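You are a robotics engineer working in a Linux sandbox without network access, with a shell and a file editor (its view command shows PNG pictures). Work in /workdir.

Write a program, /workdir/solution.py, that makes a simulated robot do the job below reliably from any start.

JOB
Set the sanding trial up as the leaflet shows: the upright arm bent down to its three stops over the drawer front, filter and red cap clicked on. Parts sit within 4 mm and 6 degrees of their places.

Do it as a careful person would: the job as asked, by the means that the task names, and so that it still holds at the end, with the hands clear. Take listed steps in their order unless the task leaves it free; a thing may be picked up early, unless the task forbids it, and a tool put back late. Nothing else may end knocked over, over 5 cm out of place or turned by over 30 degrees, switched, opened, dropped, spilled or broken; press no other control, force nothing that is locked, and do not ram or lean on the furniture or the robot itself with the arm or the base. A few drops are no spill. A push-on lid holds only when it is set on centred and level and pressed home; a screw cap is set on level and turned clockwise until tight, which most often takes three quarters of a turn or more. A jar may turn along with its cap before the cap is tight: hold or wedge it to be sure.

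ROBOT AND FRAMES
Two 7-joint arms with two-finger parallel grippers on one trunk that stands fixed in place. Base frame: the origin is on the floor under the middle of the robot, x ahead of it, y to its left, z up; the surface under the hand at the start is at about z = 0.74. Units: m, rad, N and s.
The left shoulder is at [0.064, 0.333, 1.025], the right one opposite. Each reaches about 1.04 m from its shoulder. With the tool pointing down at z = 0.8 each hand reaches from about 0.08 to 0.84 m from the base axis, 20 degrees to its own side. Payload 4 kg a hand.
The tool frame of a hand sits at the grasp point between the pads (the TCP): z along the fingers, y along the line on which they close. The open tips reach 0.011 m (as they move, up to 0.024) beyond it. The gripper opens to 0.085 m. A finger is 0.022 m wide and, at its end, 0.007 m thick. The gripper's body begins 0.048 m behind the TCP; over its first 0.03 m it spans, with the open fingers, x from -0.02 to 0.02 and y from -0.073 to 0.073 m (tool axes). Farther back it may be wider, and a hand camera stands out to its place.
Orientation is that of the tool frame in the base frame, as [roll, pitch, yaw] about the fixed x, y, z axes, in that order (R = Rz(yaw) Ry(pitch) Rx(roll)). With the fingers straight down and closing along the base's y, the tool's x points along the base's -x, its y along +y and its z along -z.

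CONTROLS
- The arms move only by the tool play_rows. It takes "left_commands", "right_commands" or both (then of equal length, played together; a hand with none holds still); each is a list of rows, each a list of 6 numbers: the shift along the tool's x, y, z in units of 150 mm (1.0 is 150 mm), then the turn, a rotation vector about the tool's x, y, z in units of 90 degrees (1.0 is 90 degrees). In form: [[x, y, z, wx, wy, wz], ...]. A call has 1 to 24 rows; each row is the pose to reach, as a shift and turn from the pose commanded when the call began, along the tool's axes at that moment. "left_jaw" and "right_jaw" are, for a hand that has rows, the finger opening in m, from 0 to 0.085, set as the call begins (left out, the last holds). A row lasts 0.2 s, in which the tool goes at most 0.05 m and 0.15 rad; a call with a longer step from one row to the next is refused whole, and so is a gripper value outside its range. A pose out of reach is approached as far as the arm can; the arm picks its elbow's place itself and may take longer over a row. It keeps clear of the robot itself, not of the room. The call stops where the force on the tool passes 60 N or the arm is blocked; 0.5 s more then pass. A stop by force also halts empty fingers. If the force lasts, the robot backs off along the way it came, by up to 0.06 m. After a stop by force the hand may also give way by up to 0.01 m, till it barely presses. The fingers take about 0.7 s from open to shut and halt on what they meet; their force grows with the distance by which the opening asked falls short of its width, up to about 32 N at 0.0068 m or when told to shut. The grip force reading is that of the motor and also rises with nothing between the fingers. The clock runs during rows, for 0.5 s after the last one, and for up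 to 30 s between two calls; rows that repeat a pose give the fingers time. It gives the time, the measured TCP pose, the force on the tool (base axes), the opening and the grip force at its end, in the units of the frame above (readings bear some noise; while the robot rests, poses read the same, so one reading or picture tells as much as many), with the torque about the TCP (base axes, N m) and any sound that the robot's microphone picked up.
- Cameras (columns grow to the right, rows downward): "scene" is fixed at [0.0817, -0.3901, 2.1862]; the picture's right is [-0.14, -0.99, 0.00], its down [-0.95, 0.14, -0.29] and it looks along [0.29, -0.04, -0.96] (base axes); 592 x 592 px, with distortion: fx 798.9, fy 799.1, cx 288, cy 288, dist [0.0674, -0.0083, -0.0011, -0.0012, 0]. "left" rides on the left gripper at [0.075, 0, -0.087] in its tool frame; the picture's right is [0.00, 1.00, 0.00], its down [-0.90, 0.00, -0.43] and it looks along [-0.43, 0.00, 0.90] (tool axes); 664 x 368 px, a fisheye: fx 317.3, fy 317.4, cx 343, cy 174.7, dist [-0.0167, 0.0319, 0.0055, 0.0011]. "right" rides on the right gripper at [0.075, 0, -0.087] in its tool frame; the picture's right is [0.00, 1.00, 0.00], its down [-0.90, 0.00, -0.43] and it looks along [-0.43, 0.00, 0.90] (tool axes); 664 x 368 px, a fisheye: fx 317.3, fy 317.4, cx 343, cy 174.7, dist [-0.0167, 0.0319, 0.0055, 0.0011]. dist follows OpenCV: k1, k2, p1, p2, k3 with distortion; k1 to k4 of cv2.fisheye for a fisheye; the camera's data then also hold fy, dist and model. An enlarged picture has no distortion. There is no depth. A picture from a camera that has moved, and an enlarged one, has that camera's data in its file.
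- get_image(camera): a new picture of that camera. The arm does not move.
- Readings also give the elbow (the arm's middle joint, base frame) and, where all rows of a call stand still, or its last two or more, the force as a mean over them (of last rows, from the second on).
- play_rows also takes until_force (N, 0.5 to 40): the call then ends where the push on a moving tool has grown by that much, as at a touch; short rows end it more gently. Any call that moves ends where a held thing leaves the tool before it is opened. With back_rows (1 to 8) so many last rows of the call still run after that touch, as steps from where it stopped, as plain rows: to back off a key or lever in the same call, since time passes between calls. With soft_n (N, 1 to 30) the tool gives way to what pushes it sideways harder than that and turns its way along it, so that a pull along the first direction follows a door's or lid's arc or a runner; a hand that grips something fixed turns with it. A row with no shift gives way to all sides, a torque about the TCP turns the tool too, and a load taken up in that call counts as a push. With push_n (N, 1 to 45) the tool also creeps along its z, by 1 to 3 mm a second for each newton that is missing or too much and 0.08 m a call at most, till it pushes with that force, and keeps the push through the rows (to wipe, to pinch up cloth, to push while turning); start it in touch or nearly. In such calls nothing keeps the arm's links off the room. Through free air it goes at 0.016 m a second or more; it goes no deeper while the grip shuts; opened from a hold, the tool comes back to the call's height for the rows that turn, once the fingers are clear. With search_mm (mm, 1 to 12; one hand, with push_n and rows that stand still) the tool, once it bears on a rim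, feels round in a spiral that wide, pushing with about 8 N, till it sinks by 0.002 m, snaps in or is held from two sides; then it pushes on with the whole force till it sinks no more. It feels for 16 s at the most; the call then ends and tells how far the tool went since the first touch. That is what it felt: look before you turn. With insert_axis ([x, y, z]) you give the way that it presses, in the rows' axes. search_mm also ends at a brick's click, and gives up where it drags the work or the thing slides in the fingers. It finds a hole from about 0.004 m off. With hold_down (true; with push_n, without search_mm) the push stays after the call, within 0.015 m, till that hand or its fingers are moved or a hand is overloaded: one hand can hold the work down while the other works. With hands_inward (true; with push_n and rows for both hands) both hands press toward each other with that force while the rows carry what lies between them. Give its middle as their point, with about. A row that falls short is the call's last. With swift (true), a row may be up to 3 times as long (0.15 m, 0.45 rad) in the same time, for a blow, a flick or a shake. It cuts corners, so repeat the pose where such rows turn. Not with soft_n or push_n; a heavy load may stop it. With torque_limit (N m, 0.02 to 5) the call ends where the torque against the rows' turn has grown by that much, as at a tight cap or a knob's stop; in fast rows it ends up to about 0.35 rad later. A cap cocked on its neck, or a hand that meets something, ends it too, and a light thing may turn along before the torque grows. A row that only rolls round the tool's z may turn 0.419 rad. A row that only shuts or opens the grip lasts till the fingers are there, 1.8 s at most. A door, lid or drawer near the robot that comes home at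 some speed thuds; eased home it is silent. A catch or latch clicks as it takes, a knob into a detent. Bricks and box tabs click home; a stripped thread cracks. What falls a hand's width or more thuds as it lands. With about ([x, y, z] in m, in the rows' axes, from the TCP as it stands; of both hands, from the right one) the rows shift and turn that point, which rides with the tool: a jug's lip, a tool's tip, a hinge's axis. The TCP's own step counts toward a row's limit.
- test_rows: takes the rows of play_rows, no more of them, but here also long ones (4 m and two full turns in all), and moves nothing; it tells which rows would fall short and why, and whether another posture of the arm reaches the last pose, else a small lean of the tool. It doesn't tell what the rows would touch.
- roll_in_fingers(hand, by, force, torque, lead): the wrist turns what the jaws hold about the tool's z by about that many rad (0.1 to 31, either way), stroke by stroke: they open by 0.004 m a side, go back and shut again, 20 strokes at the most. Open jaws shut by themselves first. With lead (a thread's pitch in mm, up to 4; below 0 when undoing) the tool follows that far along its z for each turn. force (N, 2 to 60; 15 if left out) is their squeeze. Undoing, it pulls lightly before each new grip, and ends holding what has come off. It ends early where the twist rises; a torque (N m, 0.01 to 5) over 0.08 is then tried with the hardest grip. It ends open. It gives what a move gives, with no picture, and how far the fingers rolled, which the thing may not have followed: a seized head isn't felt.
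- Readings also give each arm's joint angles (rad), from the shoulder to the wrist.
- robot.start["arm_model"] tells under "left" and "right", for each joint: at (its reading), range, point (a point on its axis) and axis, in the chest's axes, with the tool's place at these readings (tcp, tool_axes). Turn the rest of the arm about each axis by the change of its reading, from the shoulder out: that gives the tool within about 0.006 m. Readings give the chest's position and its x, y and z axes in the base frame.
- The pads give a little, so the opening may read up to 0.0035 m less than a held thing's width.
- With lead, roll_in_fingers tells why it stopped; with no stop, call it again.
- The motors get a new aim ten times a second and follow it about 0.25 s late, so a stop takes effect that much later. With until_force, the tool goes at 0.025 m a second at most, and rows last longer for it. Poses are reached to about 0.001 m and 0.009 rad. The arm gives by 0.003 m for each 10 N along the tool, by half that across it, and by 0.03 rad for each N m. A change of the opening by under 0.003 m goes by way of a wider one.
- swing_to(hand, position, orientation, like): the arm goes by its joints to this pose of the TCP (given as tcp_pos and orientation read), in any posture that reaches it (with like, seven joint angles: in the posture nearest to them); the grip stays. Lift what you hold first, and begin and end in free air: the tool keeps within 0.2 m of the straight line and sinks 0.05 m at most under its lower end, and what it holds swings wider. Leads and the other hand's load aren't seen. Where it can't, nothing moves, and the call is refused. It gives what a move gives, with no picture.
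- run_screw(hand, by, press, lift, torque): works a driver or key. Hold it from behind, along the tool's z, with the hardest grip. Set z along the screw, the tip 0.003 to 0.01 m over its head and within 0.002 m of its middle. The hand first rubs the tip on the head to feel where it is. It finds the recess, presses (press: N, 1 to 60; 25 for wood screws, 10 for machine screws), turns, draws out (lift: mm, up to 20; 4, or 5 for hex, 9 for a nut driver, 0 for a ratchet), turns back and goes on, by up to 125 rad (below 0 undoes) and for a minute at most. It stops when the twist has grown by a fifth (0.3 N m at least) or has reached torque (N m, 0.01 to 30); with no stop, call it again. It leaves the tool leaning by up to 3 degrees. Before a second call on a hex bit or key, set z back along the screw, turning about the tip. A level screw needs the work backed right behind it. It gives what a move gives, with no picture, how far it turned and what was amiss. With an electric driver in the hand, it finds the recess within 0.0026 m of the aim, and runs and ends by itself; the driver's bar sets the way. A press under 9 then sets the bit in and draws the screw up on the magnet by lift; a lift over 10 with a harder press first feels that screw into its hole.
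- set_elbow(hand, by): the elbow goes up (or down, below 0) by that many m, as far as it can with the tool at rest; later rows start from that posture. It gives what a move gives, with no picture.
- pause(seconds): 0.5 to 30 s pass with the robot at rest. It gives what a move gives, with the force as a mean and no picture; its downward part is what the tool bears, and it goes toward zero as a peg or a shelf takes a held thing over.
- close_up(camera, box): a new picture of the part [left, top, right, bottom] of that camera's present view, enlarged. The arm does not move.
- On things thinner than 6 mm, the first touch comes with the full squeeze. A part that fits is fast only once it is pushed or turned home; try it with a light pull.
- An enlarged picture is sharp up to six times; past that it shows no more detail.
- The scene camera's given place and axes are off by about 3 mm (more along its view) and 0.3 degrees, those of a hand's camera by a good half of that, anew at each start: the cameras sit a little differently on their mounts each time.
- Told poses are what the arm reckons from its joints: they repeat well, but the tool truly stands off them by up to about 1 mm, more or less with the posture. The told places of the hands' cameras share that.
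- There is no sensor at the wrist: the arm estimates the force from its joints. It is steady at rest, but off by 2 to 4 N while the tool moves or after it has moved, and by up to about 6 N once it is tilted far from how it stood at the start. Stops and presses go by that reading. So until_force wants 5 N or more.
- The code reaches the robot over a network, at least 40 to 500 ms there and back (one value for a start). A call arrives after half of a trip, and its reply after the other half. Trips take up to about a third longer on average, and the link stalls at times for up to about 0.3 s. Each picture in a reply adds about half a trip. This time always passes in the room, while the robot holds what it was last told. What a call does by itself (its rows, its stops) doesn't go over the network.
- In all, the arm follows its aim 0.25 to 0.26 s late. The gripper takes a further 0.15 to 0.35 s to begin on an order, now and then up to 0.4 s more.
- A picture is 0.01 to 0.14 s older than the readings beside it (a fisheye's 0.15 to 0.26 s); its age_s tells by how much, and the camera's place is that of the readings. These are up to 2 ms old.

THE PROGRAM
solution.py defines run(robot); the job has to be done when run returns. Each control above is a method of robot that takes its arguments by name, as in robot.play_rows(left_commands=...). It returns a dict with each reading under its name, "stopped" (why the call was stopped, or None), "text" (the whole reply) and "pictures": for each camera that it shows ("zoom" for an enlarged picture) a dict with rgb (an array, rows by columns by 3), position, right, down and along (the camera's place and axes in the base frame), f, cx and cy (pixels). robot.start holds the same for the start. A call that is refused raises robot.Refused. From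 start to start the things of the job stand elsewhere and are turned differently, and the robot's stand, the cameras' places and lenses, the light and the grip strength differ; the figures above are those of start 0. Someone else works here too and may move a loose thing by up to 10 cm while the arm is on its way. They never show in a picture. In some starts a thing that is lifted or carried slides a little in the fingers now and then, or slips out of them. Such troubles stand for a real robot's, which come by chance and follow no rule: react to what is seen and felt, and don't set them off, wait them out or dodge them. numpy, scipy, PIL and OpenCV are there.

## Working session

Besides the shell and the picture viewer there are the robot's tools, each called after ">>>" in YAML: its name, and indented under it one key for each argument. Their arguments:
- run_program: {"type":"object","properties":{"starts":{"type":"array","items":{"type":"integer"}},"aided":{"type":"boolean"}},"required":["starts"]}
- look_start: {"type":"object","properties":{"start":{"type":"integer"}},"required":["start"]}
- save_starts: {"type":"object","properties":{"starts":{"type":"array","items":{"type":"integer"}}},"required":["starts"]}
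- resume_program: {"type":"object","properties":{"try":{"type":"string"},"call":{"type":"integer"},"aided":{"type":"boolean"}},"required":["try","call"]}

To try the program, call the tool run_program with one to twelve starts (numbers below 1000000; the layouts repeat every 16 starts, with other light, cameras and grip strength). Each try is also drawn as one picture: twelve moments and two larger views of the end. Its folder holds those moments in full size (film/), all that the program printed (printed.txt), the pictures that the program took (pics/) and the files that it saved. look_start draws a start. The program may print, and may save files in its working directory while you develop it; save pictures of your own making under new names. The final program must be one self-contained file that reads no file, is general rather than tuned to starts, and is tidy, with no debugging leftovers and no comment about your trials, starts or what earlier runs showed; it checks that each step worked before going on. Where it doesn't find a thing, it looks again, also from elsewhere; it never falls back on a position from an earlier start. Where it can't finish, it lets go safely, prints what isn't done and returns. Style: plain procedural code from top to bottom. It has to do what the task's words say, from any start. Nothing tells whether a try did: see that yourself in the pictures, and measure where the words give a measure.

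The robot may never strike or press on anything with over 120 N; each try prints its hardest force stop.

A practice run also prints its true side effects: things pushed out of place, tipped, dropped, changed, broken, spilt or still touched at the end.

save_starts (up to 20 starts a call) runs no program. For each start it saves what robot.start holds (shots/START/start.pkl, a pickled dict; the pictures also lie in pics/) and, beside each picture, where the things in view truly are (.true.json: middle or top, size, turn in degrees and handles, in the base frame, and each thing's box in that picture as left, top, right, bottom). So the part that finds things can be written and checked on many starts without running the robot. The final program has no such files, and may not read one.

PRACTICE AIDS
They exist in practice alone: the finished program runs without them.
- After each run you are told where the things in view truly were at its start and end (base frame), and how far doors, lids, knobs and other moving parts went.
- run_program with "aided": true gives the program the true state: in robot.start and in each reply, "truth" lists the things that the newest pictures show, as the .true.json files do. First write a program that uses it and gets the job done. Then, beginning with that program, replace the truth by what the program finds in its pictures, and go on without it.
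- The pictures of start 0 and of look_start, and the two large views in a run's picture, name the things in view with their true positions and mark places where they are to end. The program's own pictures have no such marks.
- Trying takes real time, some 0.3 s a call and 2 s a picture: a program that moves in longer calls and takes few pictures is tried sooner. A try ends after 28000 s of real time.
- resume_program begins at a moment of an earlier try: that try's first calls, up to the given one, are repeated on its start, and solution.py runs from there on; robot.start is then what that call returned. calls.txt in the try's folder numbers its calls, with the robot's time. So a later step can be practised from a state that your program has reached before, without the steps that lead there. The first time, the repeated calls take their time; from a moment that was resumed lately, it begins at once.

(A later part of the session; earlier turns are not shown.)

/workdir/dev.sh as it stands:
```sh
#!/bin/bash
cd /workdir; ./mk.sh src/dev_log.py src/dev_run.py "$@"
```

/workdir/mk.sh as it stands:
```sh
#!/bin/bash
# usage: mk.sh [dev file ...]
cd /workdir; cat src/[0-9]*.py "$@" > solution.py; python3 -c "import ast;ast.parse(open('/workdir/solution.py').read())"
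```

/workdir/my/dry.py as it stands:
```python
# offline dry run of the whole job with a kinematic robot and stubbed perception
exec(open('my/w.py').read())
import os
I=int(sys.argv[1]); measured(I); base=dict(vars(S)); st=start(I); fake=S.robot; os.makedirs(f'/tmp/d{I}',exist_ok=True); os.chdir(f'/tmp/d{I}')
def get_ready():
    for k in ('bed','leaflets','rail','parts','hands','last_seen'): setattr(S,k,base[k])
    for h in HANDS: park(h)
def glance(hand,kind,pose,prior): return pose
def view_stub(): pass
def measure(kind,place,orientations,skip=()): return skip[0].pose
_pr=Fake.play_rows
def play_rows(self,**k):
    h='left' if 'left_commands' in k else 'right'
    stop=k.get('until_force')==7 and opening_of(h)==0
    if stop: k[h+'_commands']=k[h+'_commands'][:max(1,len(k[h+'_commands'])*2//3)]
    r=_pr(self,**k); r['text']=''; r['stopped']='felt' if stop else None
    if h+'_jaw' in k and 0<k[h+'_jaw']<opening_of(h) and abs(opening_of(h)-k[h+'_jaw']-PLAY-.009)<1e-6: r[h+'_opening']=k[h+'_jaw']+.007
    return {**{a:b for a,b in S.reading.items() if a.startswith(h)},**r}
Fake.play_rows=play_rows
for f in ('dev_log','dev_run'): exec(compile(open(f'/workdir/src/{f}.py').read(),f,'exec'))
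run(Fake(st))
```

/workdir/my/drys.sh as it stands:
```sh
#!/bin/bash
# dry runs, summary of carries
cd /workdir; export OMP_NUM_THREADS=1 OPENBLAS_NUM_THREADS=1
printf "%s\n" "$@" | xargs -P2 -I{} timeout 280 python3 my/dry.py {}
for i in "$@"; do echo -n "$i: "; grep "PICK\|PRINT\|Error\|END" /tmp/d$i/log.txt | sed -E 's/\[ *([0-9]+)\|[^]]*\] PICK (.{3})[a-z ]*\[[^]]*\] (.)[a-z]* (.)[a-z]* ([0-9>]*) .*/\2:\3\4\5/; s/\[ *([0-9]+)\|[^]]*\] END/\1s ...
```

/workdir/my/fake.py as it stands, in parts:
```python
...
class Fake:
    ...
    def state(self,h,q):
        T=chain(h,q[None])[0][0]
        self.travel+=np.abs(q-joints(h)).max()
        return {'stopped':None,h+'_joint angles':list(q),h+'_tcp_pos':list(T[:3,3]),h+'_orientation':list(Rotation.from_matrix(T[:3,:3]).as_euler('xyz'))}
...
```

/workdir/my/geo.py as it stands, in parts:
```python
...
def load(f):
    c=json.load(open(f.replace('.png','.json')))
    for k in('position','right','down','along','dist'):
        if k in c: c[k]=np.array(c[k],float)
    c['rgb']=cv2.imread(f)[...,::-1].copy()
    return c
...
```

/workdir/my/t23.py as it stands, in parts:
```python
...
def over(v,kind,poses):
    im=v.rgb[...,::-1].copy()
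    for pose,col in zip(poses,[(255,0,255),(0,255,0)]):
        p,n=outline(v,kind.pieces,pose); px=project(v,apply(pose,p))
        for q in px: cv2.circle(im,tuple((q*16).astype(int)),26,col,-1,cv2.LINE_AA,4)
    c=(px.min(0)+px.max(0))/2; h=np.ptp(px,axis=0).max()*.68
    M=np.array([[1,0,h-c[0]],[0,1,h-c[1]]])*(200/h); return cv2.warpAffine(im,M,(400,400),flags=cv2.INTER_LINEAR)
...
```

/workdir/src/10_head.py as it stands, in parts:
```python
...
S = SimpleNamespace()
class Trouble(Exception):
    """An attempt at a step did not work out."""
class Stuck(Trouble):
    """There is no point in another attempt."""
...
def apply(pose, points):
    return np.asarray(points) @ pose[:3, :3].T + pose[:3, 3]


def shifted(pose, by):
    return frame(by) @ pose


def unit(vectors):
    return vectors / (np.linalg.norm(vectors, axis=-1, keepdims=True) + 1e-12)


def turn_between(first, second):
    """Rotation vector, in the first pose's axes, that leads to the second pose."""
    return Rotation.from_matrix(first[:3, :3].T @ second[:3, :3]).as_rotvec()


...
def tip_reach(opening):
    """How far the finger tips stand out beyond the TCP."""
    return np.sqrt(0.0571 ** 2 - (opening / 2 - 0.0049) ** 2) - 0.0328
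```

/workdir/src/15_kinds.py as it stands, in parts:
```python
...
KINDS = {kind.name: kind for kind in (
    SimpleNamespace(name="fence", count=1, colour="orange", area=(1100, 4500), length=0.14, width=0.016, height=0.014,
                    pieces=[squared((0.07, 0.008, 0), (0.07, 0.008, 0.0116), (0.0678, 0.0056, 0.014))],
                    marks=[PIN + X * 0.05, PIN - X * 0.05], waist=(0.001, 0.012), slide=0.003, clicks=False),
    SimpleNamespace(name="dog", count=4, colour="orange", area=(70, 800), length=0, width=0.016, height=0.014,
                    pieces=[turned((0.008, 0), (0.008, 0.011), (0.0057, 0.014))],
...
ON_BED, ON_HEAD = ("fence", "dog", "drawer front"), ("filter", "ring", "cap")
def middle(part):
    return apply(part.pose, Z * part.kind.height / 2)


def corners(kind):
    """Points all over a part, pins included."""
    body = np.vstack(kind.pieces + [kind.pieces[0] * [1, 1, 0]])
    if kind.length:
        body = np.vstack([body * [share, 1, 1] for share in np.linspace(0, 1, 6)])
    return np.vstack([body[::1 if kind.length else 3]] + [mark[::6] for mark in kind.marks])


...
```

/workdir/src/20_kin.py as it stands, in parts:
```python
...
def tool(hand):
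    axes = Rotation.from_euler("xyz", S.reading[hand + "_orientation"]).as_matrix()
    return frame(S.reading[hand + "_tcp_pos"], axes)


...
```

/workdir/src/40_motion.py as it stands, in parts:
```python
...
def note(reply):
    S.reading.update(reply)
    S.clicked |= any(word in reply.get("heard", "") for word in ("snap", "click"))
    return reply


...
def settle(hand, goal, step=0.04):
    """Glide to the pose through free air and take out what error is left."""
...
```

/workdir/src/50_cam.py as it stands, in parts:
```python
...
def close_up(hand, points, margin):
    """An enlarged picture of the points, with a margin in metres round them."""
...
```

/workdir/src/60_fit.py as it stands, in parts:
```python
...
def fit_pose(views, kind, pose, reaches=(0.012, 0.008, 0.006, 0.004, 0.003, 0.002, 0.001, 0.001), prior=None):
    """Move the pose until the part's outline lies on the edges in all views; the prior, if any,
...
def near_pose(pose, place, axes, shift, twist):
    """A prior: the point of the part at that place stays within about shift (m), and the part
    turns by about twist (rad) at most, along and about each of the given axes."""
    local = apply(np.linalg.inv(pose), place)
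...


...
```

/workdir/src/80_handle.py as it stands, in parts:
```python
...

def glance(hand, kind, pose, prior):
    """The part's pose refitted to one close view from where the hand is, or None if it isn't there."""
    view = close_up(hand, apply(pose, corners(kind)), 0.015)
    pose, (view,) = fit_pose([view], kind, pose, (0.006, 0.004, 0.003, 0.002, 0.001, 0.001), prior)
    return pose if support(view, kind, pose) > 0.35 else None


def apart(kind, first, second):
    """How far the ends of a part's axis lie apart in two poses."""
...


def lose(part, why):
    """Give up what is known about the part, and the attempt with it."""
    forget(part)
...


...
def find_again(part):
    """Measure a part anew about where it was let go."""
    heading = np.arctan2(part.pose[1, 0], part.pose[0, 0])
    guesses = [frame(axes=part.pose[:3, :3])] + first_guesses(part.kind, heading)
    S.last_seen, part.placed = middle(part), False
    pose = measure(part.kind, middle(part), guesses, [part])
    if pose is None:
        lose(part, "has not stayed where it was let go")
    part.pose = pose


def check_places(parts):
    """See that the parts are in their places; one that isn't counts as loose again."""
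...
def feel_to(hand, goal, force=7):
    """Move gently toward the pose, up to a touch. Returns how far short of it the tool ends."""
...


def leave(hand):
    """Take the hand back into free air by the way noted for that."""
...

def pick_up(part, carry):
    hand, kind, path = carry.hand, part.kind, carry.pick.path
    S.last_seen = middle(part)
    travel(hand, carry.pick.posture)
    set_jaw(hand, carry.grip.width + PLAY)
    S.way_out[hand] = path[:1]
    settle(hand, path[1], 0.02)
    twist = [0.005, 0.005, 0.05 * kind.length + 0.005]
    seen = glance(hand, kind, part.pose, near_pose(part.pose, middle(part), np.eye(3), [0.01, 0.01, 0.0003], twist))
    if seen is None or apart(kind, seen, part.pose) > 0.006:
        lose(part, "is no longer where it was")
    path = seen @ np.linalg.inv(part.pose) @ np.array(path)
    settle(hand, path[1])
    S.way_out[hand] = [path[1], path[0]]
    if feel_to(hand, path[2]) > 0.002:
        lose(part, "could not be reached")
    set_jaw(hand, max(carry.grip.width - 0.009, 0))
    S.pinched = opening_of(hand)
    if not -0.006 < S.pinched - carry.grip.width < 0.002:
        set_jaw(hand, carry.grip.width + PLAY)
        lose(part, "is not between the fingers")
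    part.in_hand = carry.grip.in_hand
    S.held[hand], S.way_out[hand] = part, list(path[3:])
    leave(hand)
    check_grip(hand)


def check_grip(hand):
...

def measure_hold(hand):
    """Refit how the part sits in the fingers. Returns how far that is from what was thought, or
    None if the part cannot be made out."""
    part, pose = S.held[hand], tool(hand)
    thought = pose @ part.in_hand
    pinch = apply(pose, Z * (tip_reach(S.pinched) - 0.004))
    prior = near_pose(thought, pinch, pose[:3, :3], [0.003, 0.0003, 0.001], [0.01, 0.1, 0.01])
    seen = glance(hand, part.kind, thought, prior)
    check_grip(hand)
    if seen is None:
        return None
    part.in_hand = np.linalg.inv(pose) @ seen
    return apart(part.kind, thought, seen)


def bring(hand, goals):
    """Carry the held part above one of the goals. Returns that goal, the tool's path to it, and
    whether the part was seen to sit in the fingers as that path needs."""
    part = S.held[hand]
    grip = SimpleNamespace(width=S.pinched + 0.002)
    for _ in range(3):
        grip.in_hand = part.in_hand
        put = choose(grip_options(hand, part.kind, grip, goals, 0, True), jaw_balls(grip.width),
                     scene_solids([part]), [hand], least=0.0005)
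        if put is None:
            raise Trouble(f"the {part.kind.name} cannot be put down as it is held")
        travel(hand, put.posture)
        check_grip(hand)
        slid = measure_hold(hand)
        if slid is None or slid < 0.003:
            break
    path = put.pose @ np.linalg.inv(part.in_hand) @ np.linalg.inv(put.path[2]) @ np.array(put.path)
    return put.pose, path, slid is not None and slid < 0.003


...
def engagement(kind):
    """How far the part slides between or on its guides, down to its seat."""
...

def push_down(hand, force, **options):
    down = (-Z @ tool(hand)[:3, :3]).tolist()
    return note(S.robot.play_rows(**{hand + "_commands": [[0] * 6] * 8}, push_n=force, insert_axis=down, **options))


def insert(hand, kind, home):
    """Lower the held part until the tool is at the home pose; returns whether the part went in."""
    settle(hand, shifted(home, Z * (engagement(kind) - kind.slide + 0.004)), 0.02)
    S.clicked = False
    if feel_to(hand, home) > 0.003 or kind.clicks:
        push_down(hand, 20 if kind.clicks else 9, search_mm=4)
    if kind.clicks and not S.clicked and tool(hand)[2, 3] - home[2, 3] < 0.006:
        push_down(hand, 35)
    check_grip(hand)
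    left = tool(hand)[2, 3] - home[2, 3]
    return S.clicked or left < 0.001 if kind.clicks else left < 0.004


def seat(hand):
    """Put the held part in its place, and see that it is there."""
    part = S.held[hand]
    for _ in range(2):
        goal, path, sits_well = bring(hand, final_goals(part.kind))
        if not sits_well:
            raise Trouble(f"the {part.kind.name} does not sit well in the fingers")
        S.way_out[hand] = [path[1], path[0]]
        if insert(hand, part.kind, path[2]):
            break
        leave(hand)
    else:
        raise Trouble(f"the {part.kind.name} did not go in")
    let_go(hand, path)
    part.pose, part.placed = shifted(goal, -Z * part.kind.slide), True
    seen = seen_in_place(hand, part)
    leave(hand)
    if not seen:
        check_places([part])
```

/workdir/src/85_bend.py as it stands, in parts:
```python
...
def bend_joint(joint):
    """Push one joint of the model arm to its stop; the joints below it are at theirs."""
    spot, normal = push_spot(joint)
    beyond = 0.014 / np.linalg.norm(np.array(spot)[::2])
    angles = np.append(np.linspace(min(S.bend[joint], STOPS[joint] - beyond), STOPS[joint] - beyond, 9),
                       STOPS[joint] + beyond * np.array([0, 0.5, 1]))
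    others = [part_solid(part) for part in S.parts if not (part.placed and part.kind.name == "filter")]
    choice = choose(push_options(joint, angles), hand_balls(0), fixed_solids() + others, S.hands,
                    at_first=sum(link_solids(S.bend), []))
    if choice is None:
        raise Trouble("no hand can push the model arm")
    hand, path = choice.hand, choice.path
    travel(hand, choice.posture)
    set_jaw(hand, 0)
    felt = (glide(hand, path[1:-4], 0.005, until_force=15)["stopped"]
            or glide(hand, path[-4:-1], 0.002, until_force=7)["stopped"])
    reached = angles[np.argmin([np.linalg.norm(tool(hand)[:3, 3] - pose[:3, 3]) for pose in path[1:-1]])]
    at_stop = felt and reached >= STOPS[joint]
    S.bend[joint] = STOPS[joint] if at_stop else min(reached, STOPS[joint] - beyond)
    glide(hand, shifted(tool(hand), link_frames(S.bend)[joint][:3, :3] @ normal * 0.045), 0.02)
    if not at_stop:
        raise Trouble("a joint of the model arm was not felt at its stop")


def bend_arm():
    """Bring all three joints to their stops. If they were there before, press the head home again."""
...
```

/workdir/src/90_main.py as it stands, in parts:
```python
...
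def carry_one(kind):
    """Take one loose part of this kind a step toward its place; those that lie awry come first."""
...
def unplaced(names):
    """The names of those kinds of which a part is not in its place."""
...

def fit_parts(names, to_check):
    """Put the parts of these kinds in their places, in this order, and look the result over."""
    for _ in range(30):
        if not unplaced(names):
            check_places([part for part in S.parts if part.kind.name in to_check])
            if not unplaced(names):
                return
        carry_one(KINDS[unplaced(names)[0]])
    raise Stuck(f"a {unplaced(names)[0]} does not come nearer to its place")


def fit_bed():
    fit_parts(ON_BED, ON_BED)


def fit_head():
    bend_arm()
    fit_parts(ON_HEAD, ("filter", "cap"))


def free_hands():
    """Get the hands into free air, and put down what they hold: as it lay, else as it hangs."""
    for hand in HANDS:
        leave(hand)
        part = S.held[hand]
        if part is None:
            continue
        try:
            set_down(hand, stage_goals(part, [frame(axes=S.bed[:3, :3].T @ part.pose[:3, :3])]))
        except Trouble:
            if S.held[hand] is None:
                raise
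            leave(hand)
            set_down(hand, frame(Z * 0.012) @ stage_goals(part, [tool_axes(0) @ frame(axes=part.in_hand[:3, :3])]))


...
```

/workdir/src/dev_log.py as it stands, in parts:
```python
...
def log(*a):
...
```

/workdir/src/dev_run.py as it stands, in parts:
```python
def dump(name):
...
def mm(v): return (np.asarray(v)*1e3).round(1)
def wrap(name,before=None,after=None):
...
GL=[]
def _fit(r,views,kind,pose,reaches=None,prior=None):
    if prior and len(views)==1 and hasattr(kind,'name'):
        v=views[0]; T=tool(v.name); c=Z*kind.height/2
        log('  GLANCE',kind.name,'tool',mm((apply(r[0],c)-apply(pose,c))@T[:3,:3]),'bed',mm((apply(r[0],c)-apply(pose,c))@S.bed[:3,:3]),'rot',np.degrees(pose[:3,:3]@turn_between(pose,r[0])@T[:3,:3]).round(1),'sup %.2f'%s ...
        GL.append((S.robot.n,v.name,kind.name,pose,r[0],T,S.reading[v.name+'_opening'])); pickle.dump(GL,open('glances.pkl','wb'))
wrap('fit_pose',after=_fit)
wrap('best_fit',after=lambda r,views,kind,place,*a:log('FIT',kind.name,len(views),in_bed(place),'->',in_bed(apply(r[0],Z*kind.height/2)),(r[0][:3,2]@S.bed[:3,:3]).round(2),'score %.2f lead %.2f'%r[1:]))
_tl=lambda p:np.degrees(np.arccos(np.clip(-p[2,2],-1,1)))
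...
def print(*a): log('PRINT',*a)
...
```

View /workdir/my/a.png

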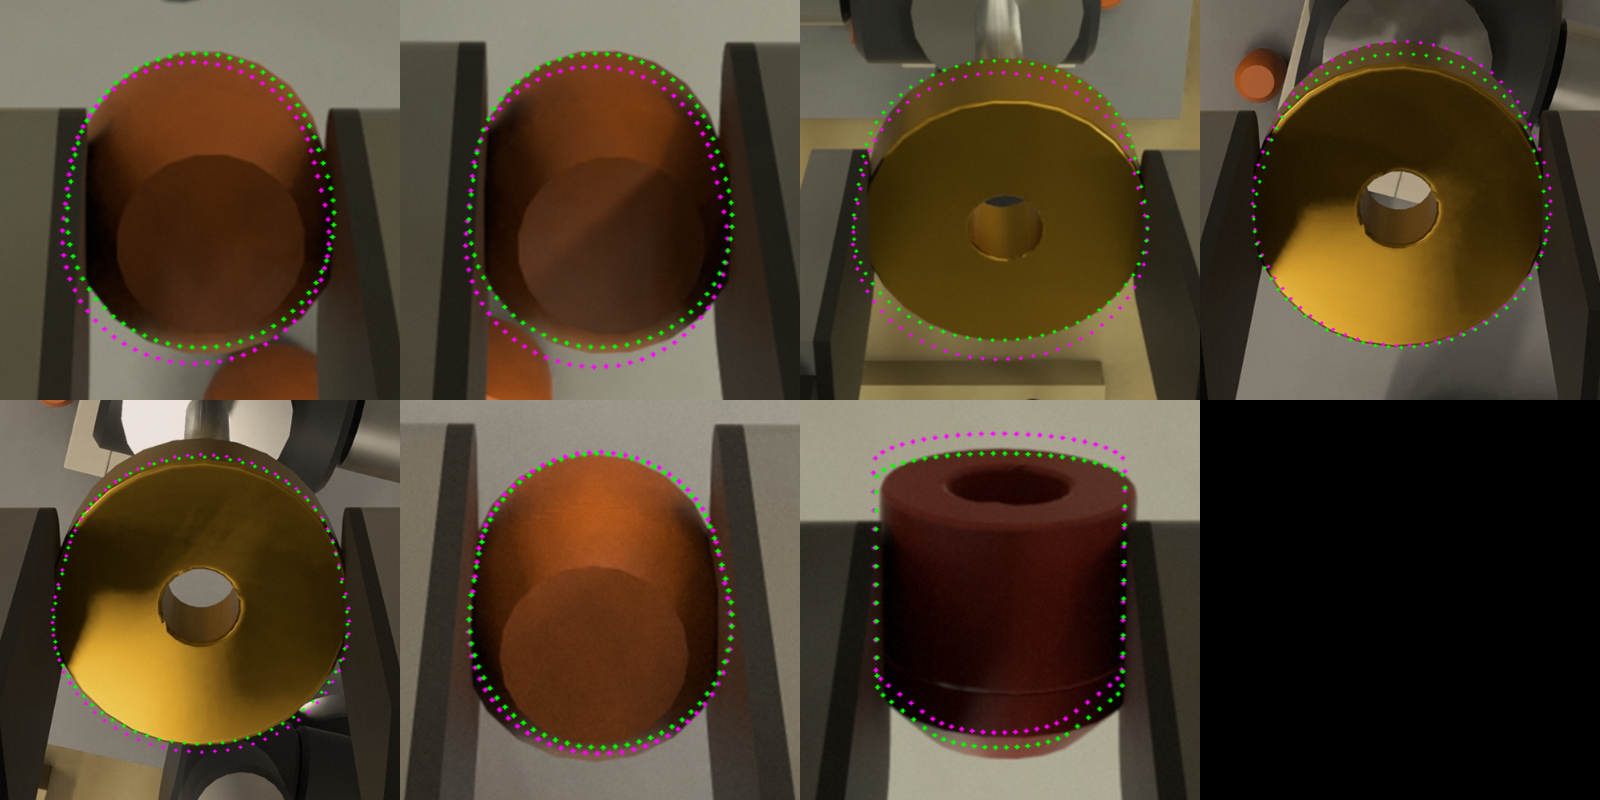

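```bash
cd /workdir && grep -A40 "INSERT filter" runs/013_start7/log.txt | grep "GLANCE\|SEEN\|BEND" | cut -c15-; grep -A40 "INSERT cap" runs/013_start8/log.txt | grep "GLANCE\|SEEN\|BEND" | cut -c15-; grep -h -B1 "SEEN" runs/013_*/log.txt | grep -o "GLANCE [a-z]*\|sup .*" | paste - - | awk '{a[$2]=a[$2]" "$4} END{for(k in a)print k,a[k]}'; python3 -c "
import pickle;d=pickle.load(open('runs/013_start3/state.pkl','rb'));print(list(d['truth'].values())[0])"
```

```text
  GLANCE filter tool [-1.8  0.2 -1. ] bed [-1.7 -0.7  1. ] rot [0.1 1.1 0.1] sup 0.32
  SEEN filter False
  GLANCE filter tool [-2.5  0.2 -0.9] bed [-2.2 -0.2  1.4] rot [ 0.1  1.4 -0. ] sup 0.37
  SEEN filter False
  GLANCE filter tool [-3.6  1.  -1.5] bed [ 1.  -3.2  2.2] rot [ 0.4  1.8 -0.1] sup 0.44
  SEEN filter False
  GLANCE filter tool [-0.3 -0.2 -0.1] bed [ 0.3 -0.2  0.1] rot [-0.1  0.2  0. ] sup 0.06
  SEEN filter False
BEND 2
  GLANCE filter tool [-0.3 -0.3 -0.2] bed [ 0.4 -0.1  0.3] rot [-0.2  0.1  0. ] sup 0.69
  SEEN filter True
  GLANCE ring tool [-0.8 -0.  -0.2] bed [ 0.   0.8 -0. ] rot [-0. -0. -0.] sup 0.75
  GLANCE cap tool [0.5 3.  0.6] bed [ 2.8 -1.  -0.7] rot [ 0.2 -0.2 -0. ] sup 0.63
  SEEN cap False
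  GLANCE cap tool [1.6 2.5 0.8] bed [ 2.8 -0.8 -1.1] rot [ 0.2 -0.2 -0. ] sup 0.70
  SEEN cap False
  GLANCE cap tool [-2.6 -2.5 -0.8] bed [ 3.5 -0.1  1.4] rot [-0.3 -0.3  0. ] sup 0.72
  SEEN cap False
  GLANCE cap tool [ 0.9 -3.1  0.5] bed [ 3.   0.9 -0.7] rot [-0.2 -0.2  0. ] sup 0.70
  SEEN cap False
BEND 2
  GLANCE cap tool [-0.9 -0.1 -0.1] bed [0.7 0.5 0.3] rot [-0.2 -0.2  0. ] sup 0.78
  SEEN cap True
  GLANCE cap tool [-1.2 -0.3 -0.5] bed [1.  0.6 0.8] rot [ 0.  -0.1  0. ] sup 0.83
  SEEN cap True
  GLANCE filter tool [-0.7 -0.5 -0.4] bed [0.7 0.1 0.6] rot [-0.2  0.1  0.1] sup 0.80
  SEEN filter True
cap  0.40 0.86 0.68 0.79 0.71 0.82 0.63 0.70 0.72 0.70 0.78 0.83
fence  0.96 0.90 0.98 0.48 0.97 0.93 0.97 0.48
ring  0.76 0.73 0.73 0.59 0.73 0.71 0.67 0.66
drawer  0.99 0.95 0.99 0.99 0.99 0.99 0.99 0.99
filter  0.90 0.75 0.94 0.76 0.32 0.37 0.44 0.06 0.69 0.80 0.89 0.80
dog  0.97 0.97 0.97 0.97 0.57 0.45 0.45 0.60 0.93 0.95 0.98 0.59 0.91 0.81 0.78 0.47 0.69 0.95 0.94 0.98 0.98 0.52 0.46 0.48 0.68 0.96 0.97 0.90 0.95 0.50 0.79 0.80 0.63
{'name': 'bench dog', 'centre': [0.633, -0.098, 0.754], 'size': [0.016, 0.016, 0.028], 'yaw': 109.0, 'tilt': 0, 'foot_top_z': [0.74, 0.768]}
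```

```bash
cd /workdir && python3 - <<'E'
def sub(f,a,b,n=1):
    s=open(f).read(); assert s.count(a)>=1,(f,a); open(f,'w').write(s.replace(a,b))
H='src/80_handle.py'
sub(H,'''def glance(hand, kind, pose, prior):
    """The part's pose refitted to one close view from where the hand is, or None if it isn't there."""
    view = close_up(hand, apply(pose, corners(kind)), 0.015)
    pose, (view,) = fit_pose([view], kind, pose, (0.006, 0.004, 0.003, 0.002, 0.001, 0.001), prior)
    return pose if support(view, kind, pose) > 0.35 else None
''','''def glance(hand, kind, pose, prior, wide_prior=None):
    """The part's pose refitted to one close view from where the hand is, or None if it isn't there.
    A fit close to the given pose is preferred unless one farther off is clearly better."""
    view = close_up(hand, apply(pose, corners(kind)), 0.015)
    near = fit_pose([view], kind, pose, (0.002, 0.0015, 0.001, 0.001), prior)[0]
    far = fit_pose([view], kind, pose, (0.006, 0.004, 0.003, 0.002, 0.001, 0.001), wide_prior or prior)[0]
    pose = far if support(view, kind, far) > 1.4 * support(view, kind, near) else near
    return pose if support(view, kind, pose) > 0.35 else None
''')
sub(H,'''def measure_hold(hand):
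    """Refit how the part sits in the fingers. Returns how far that is from what was thought, or
    None if the part cannot be made out."""
    part, pose = S.held[hand], tool(hand)
    thought = pose @ part.in_hand
    pinch = apply(pose, Z * (tip_reach(S.pinched) - 0.004))
    prior = near_pose(thought, pinch, pose[:3, :3], [0.003, 0.0003, 0.001], [0.01, 0.1, 0.01])
    seen = glance(hand, part.kind, thought, prior)
''','''def measure_hold(hand, loose):
    """Refit how the part sits in the fingers, where it is likeliest to be off along the loose
    direction. Returns how far that is from what was thought, or None if it cannot be made out."""
    part, pose = S.held[hand], tool(hand)
    thought = pose @ part.in_hand
    pinch = apply(pose, Z * (tip_reach(S.pinched) - 0.004))
    across = unit(np.cross(pose[:3, 1], loose))
    axes = np.column_stack([across, pose[:3, 1], np.cross(across, pose[:3, 1])])
    seen = glance(hand, part.kind, thought, near_pose(thought, pinch, axes, [0.0002, 0.0003, 0.001], 0.012),
                  near_pose(thought, pinch, axes, [0.001, 0.0003, 0.003], [0.01, 0.05, 0.01]))
''')
sub(H,'''    S.held[hand], S.way_out[hand] = part, list(path[3:])
    leave(hand)''','''    S.held[hand], S.way_out[hand] = part, list(path[3:])
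    measure_hold(hand, np.cross(Z, path[2][:3, 1]))
    leave(hand)''')
sub(H,'slid = measure_hold(hand)','slid = measure_hold(hand, Z)')
s=open(H).read()
a,b=s.index('def push_down'),s.index('def seat(')
s=s[:a]+'''def push_down(hand, force, **options):
    down = (-Z @ tool(hand)[:3, :3]).tolist()
    note(S.robot.play_rows(**{hand + "_commands": [[0] * 6] * 10}, push_n=force, insert_axis=down, **options))


def insert(hand, kind, home):
    """Lower the held part until the tool is at the home pose: gently, then with a push, then
    feeling round for the way in. Returns whether the part went in."""
    settle(hand, shifted(home, Z * (engagement(kind) - kind.slide + 0.009)), 0.02)
    S.clicked = False
    feel_to(hand, home)
    for force, options in ((20 if kind.clicks else 13, {}), (20 if kind.clicks else 9, {"search_mm": 4}), (None, {})):
        check_grip(hand)
        left = tool(hand)[2, 3] - home[2, 3]
        if S.clicked if kind.clicks else left < 0.003:
            return True
        if force:
            push_down(hand, force, **options)
    if kind.clicks and left < 0.006:
        push_down(hand, 35)
        return S.clicked or tool(hand)[2, 3] - home[2, 3] < 0.001
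    return False


'''+s[b:]
open(H,'w').write(s)
sub('src/85_bend.py','STOPS[joint] + beyond * np.array([0, 0.5, 1]))','STOPS[joint] + beyond * np.array([0, 0.6, 1.5]))')
sub('src/90_main.py','''def fit_parts(names, to_check):
    """Put the parts of these kinds in their places, in this order, and look the result over."""
    for _ in range(30):
        if not unplaced(names):
            check_places([part for part in S.parts if part.kind.name in to_check])
            if not unplaced(names):
                return
        carry_one(KINDS[unplaced(names)[0]])
    raise Stuck(f"a {unplaced(names)[0]} does not come nearer to its place")


def fit_bed():
    fit_parts(ON_BED, ON_BED)


def fit_head():
    bend_arm()
    fit_parts(ON_HEAD, ("filter", "cap"))
''','''def fit_parts(names):
    """Put the parts of these kinds in their places, in this order."""
    for _ in range(24):
        if not unplaced(names):
            return
        carry_one(KINDS[unplaced(names)[0]])
    raise Stuck("a part does not come nearer to its place")


def look_result_over(names):
    check_places([part for part in S.parts if part.kind.name in names])
    if unplaced(names):
        raise Trouble(f"a {unplaced(names)[0]} has left its place")


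def fit_bed():
    """Fence, dogs and drawer front."""
    fit_parts(ON_BED)
    look_result_over(ON_BED)


def fit_head():
    """The model arm to its stops, then filter, rings and cap. These may have nudged the head, so it
    is pressed to its stop once more."""
    bend_arm()
    fit_parts(ON_HEAD)
    bend_joint(2)
    look_result_over(("filter", "cap"))
''')
sub('src/90_main.py','''        if part is None:
            continue
        try:''','''        if part is None:
            continue
        check_grip(hand)
        try:''')
R='src/dev_run.py'
s=open(R).read()
a,b=s.index('def _fit('),s.index("wrap('best_fit'")
s=s[:a]+'''NAMES={'dog':'bench dog','fence':'back fence','drawer front':'primed drawer front','ring':'ring weight','cap':'keeper cap','filter':'dust filter'}
def truth_of(kind,pose):
    c=apply(pose,Z*(0 if kind.name in('dog','fence') else kind.height/2))
    ts=[t for t in getattr(S.robot,'truth',[]) if t['name']==NAMES[kind.name]]
    if not ts: return None
    t=min(ts,key=lambda t:np.linalg.norm(t['centre']-c)); return t['centre']-c,t['tilt']-np.degrees(np.arccos(np.clip(pose[2,2],-1,1)))
_sup=support; SUP=[]
def support(*a): SUP.append(_sup(*a)); return SUP[-1]
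def _gl(r,hand,kind,pose,*a):
    T=tool(hand); c=Z*kind.height/2; p=pose if r is None else r; t=truth_of(kind,p)
    log('  GLANCE' if S.held[hand] is None else '  HOLD',kind.name,'NONE' if r is None else '','tool',mm((apply(p,c)-apply(pose,c))@T[:3,:3]),'rot',np.degrees(pose[:3,:3]@turn_between(pose,p)@T[:3,:3]).round(1),'sup far %.2f near %.2f'%tuple(SUP[-3:-1]),
        *(['err',mm(t[0]@T[:3,:3]),'tilt %.0f'%t[1]] if t else []))
    GL.append((S.robot.n,hand,kind.name,pose,p,T,S.reading[hand+'_opening'])); pickle.dump(GL,open('glances.pkl','wb'))
wrap('glance',after=_gl)
'''+s[b:]
open(R,'w').write(s)
sub('my/dry.py','def glance(hand,kind,pose,prior): return pose','def glance(hand,kind,pose,*prior): SUP.extend([1,1,1]); return pose')
sub('my/drys.sh','grep "PICK\\|PRINT\\|Error\\|END"','grep "PICK\\|PRINT\\|Error\\|END$"')
E
my/drys.sh 4 9 && ./dev.sh
```

```text
4: fen:lf0>0 TypeError: 'function' object is not iterable 1s 
9: fen:lf11>0 TypeError: 'function' object is not iterable 0s 
```

```bash
cd /workdir && tail -8 /tmp/d4/log.txt | cut -c1-200; sed -i "s/getattr(S.robot,'truth',\[\])/vars(S.robot).get('truth',[])/" src/dev_run.py; my/drys.sh 4 9 && ./dev.sh
```

```text
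                      ^^^^^^
  File "dev_run", line 25, in _gl
  File "dev_run", line 19, in truth_of
    Fake.play_rows=play_rows
                       ^^^^^
TypeError: 'function' object is not iterable

[    1|    0] END
4: fen:lf0>0 dog:lf0>0 dog:rf15>15 dog:rf15>15 dog:rf15>15 dra:lf0>0 fil:rf0>0 rin:rf0>0 rin:rf15>15 cap:rf0>0  The sanding trial is set up. 35s 
9: fen:lf11>0 dog:ls0>0 dog:lf15>75 dog:lf15>15 dog:lf0>0 dog:lf15>15 dra:lf0>0 fil:lf0>0 rin:lf0>0 rin:lf0>0 cap:lf0>0  The sanding trial is set up. 25s 
```

```bash
cd /workdir && python3 - <<'E'
def sub(f,a,b,n=1):
    s=open(f).read(); assert s.count(a)>=1,(f,a); open(f,'w').write(s.replace(a,b))
H='src/80_handle.py'
sub(H,'''    S.last_seen, part.placed = middle(part), False
''','''    S.last_seen = middle(part)
''')
sub(H,'''        lose(part, "has not stayed where it was let go")
    part.pose = pose
''','''        lose(part, "has not stayed where it was let go")
    if not part.placed or apart(part.kind, pose, part.pose) > 0.003:
        part.pose, part.placed = pose, False
''')
E
./dev.sh
```

```text
(no output)
```

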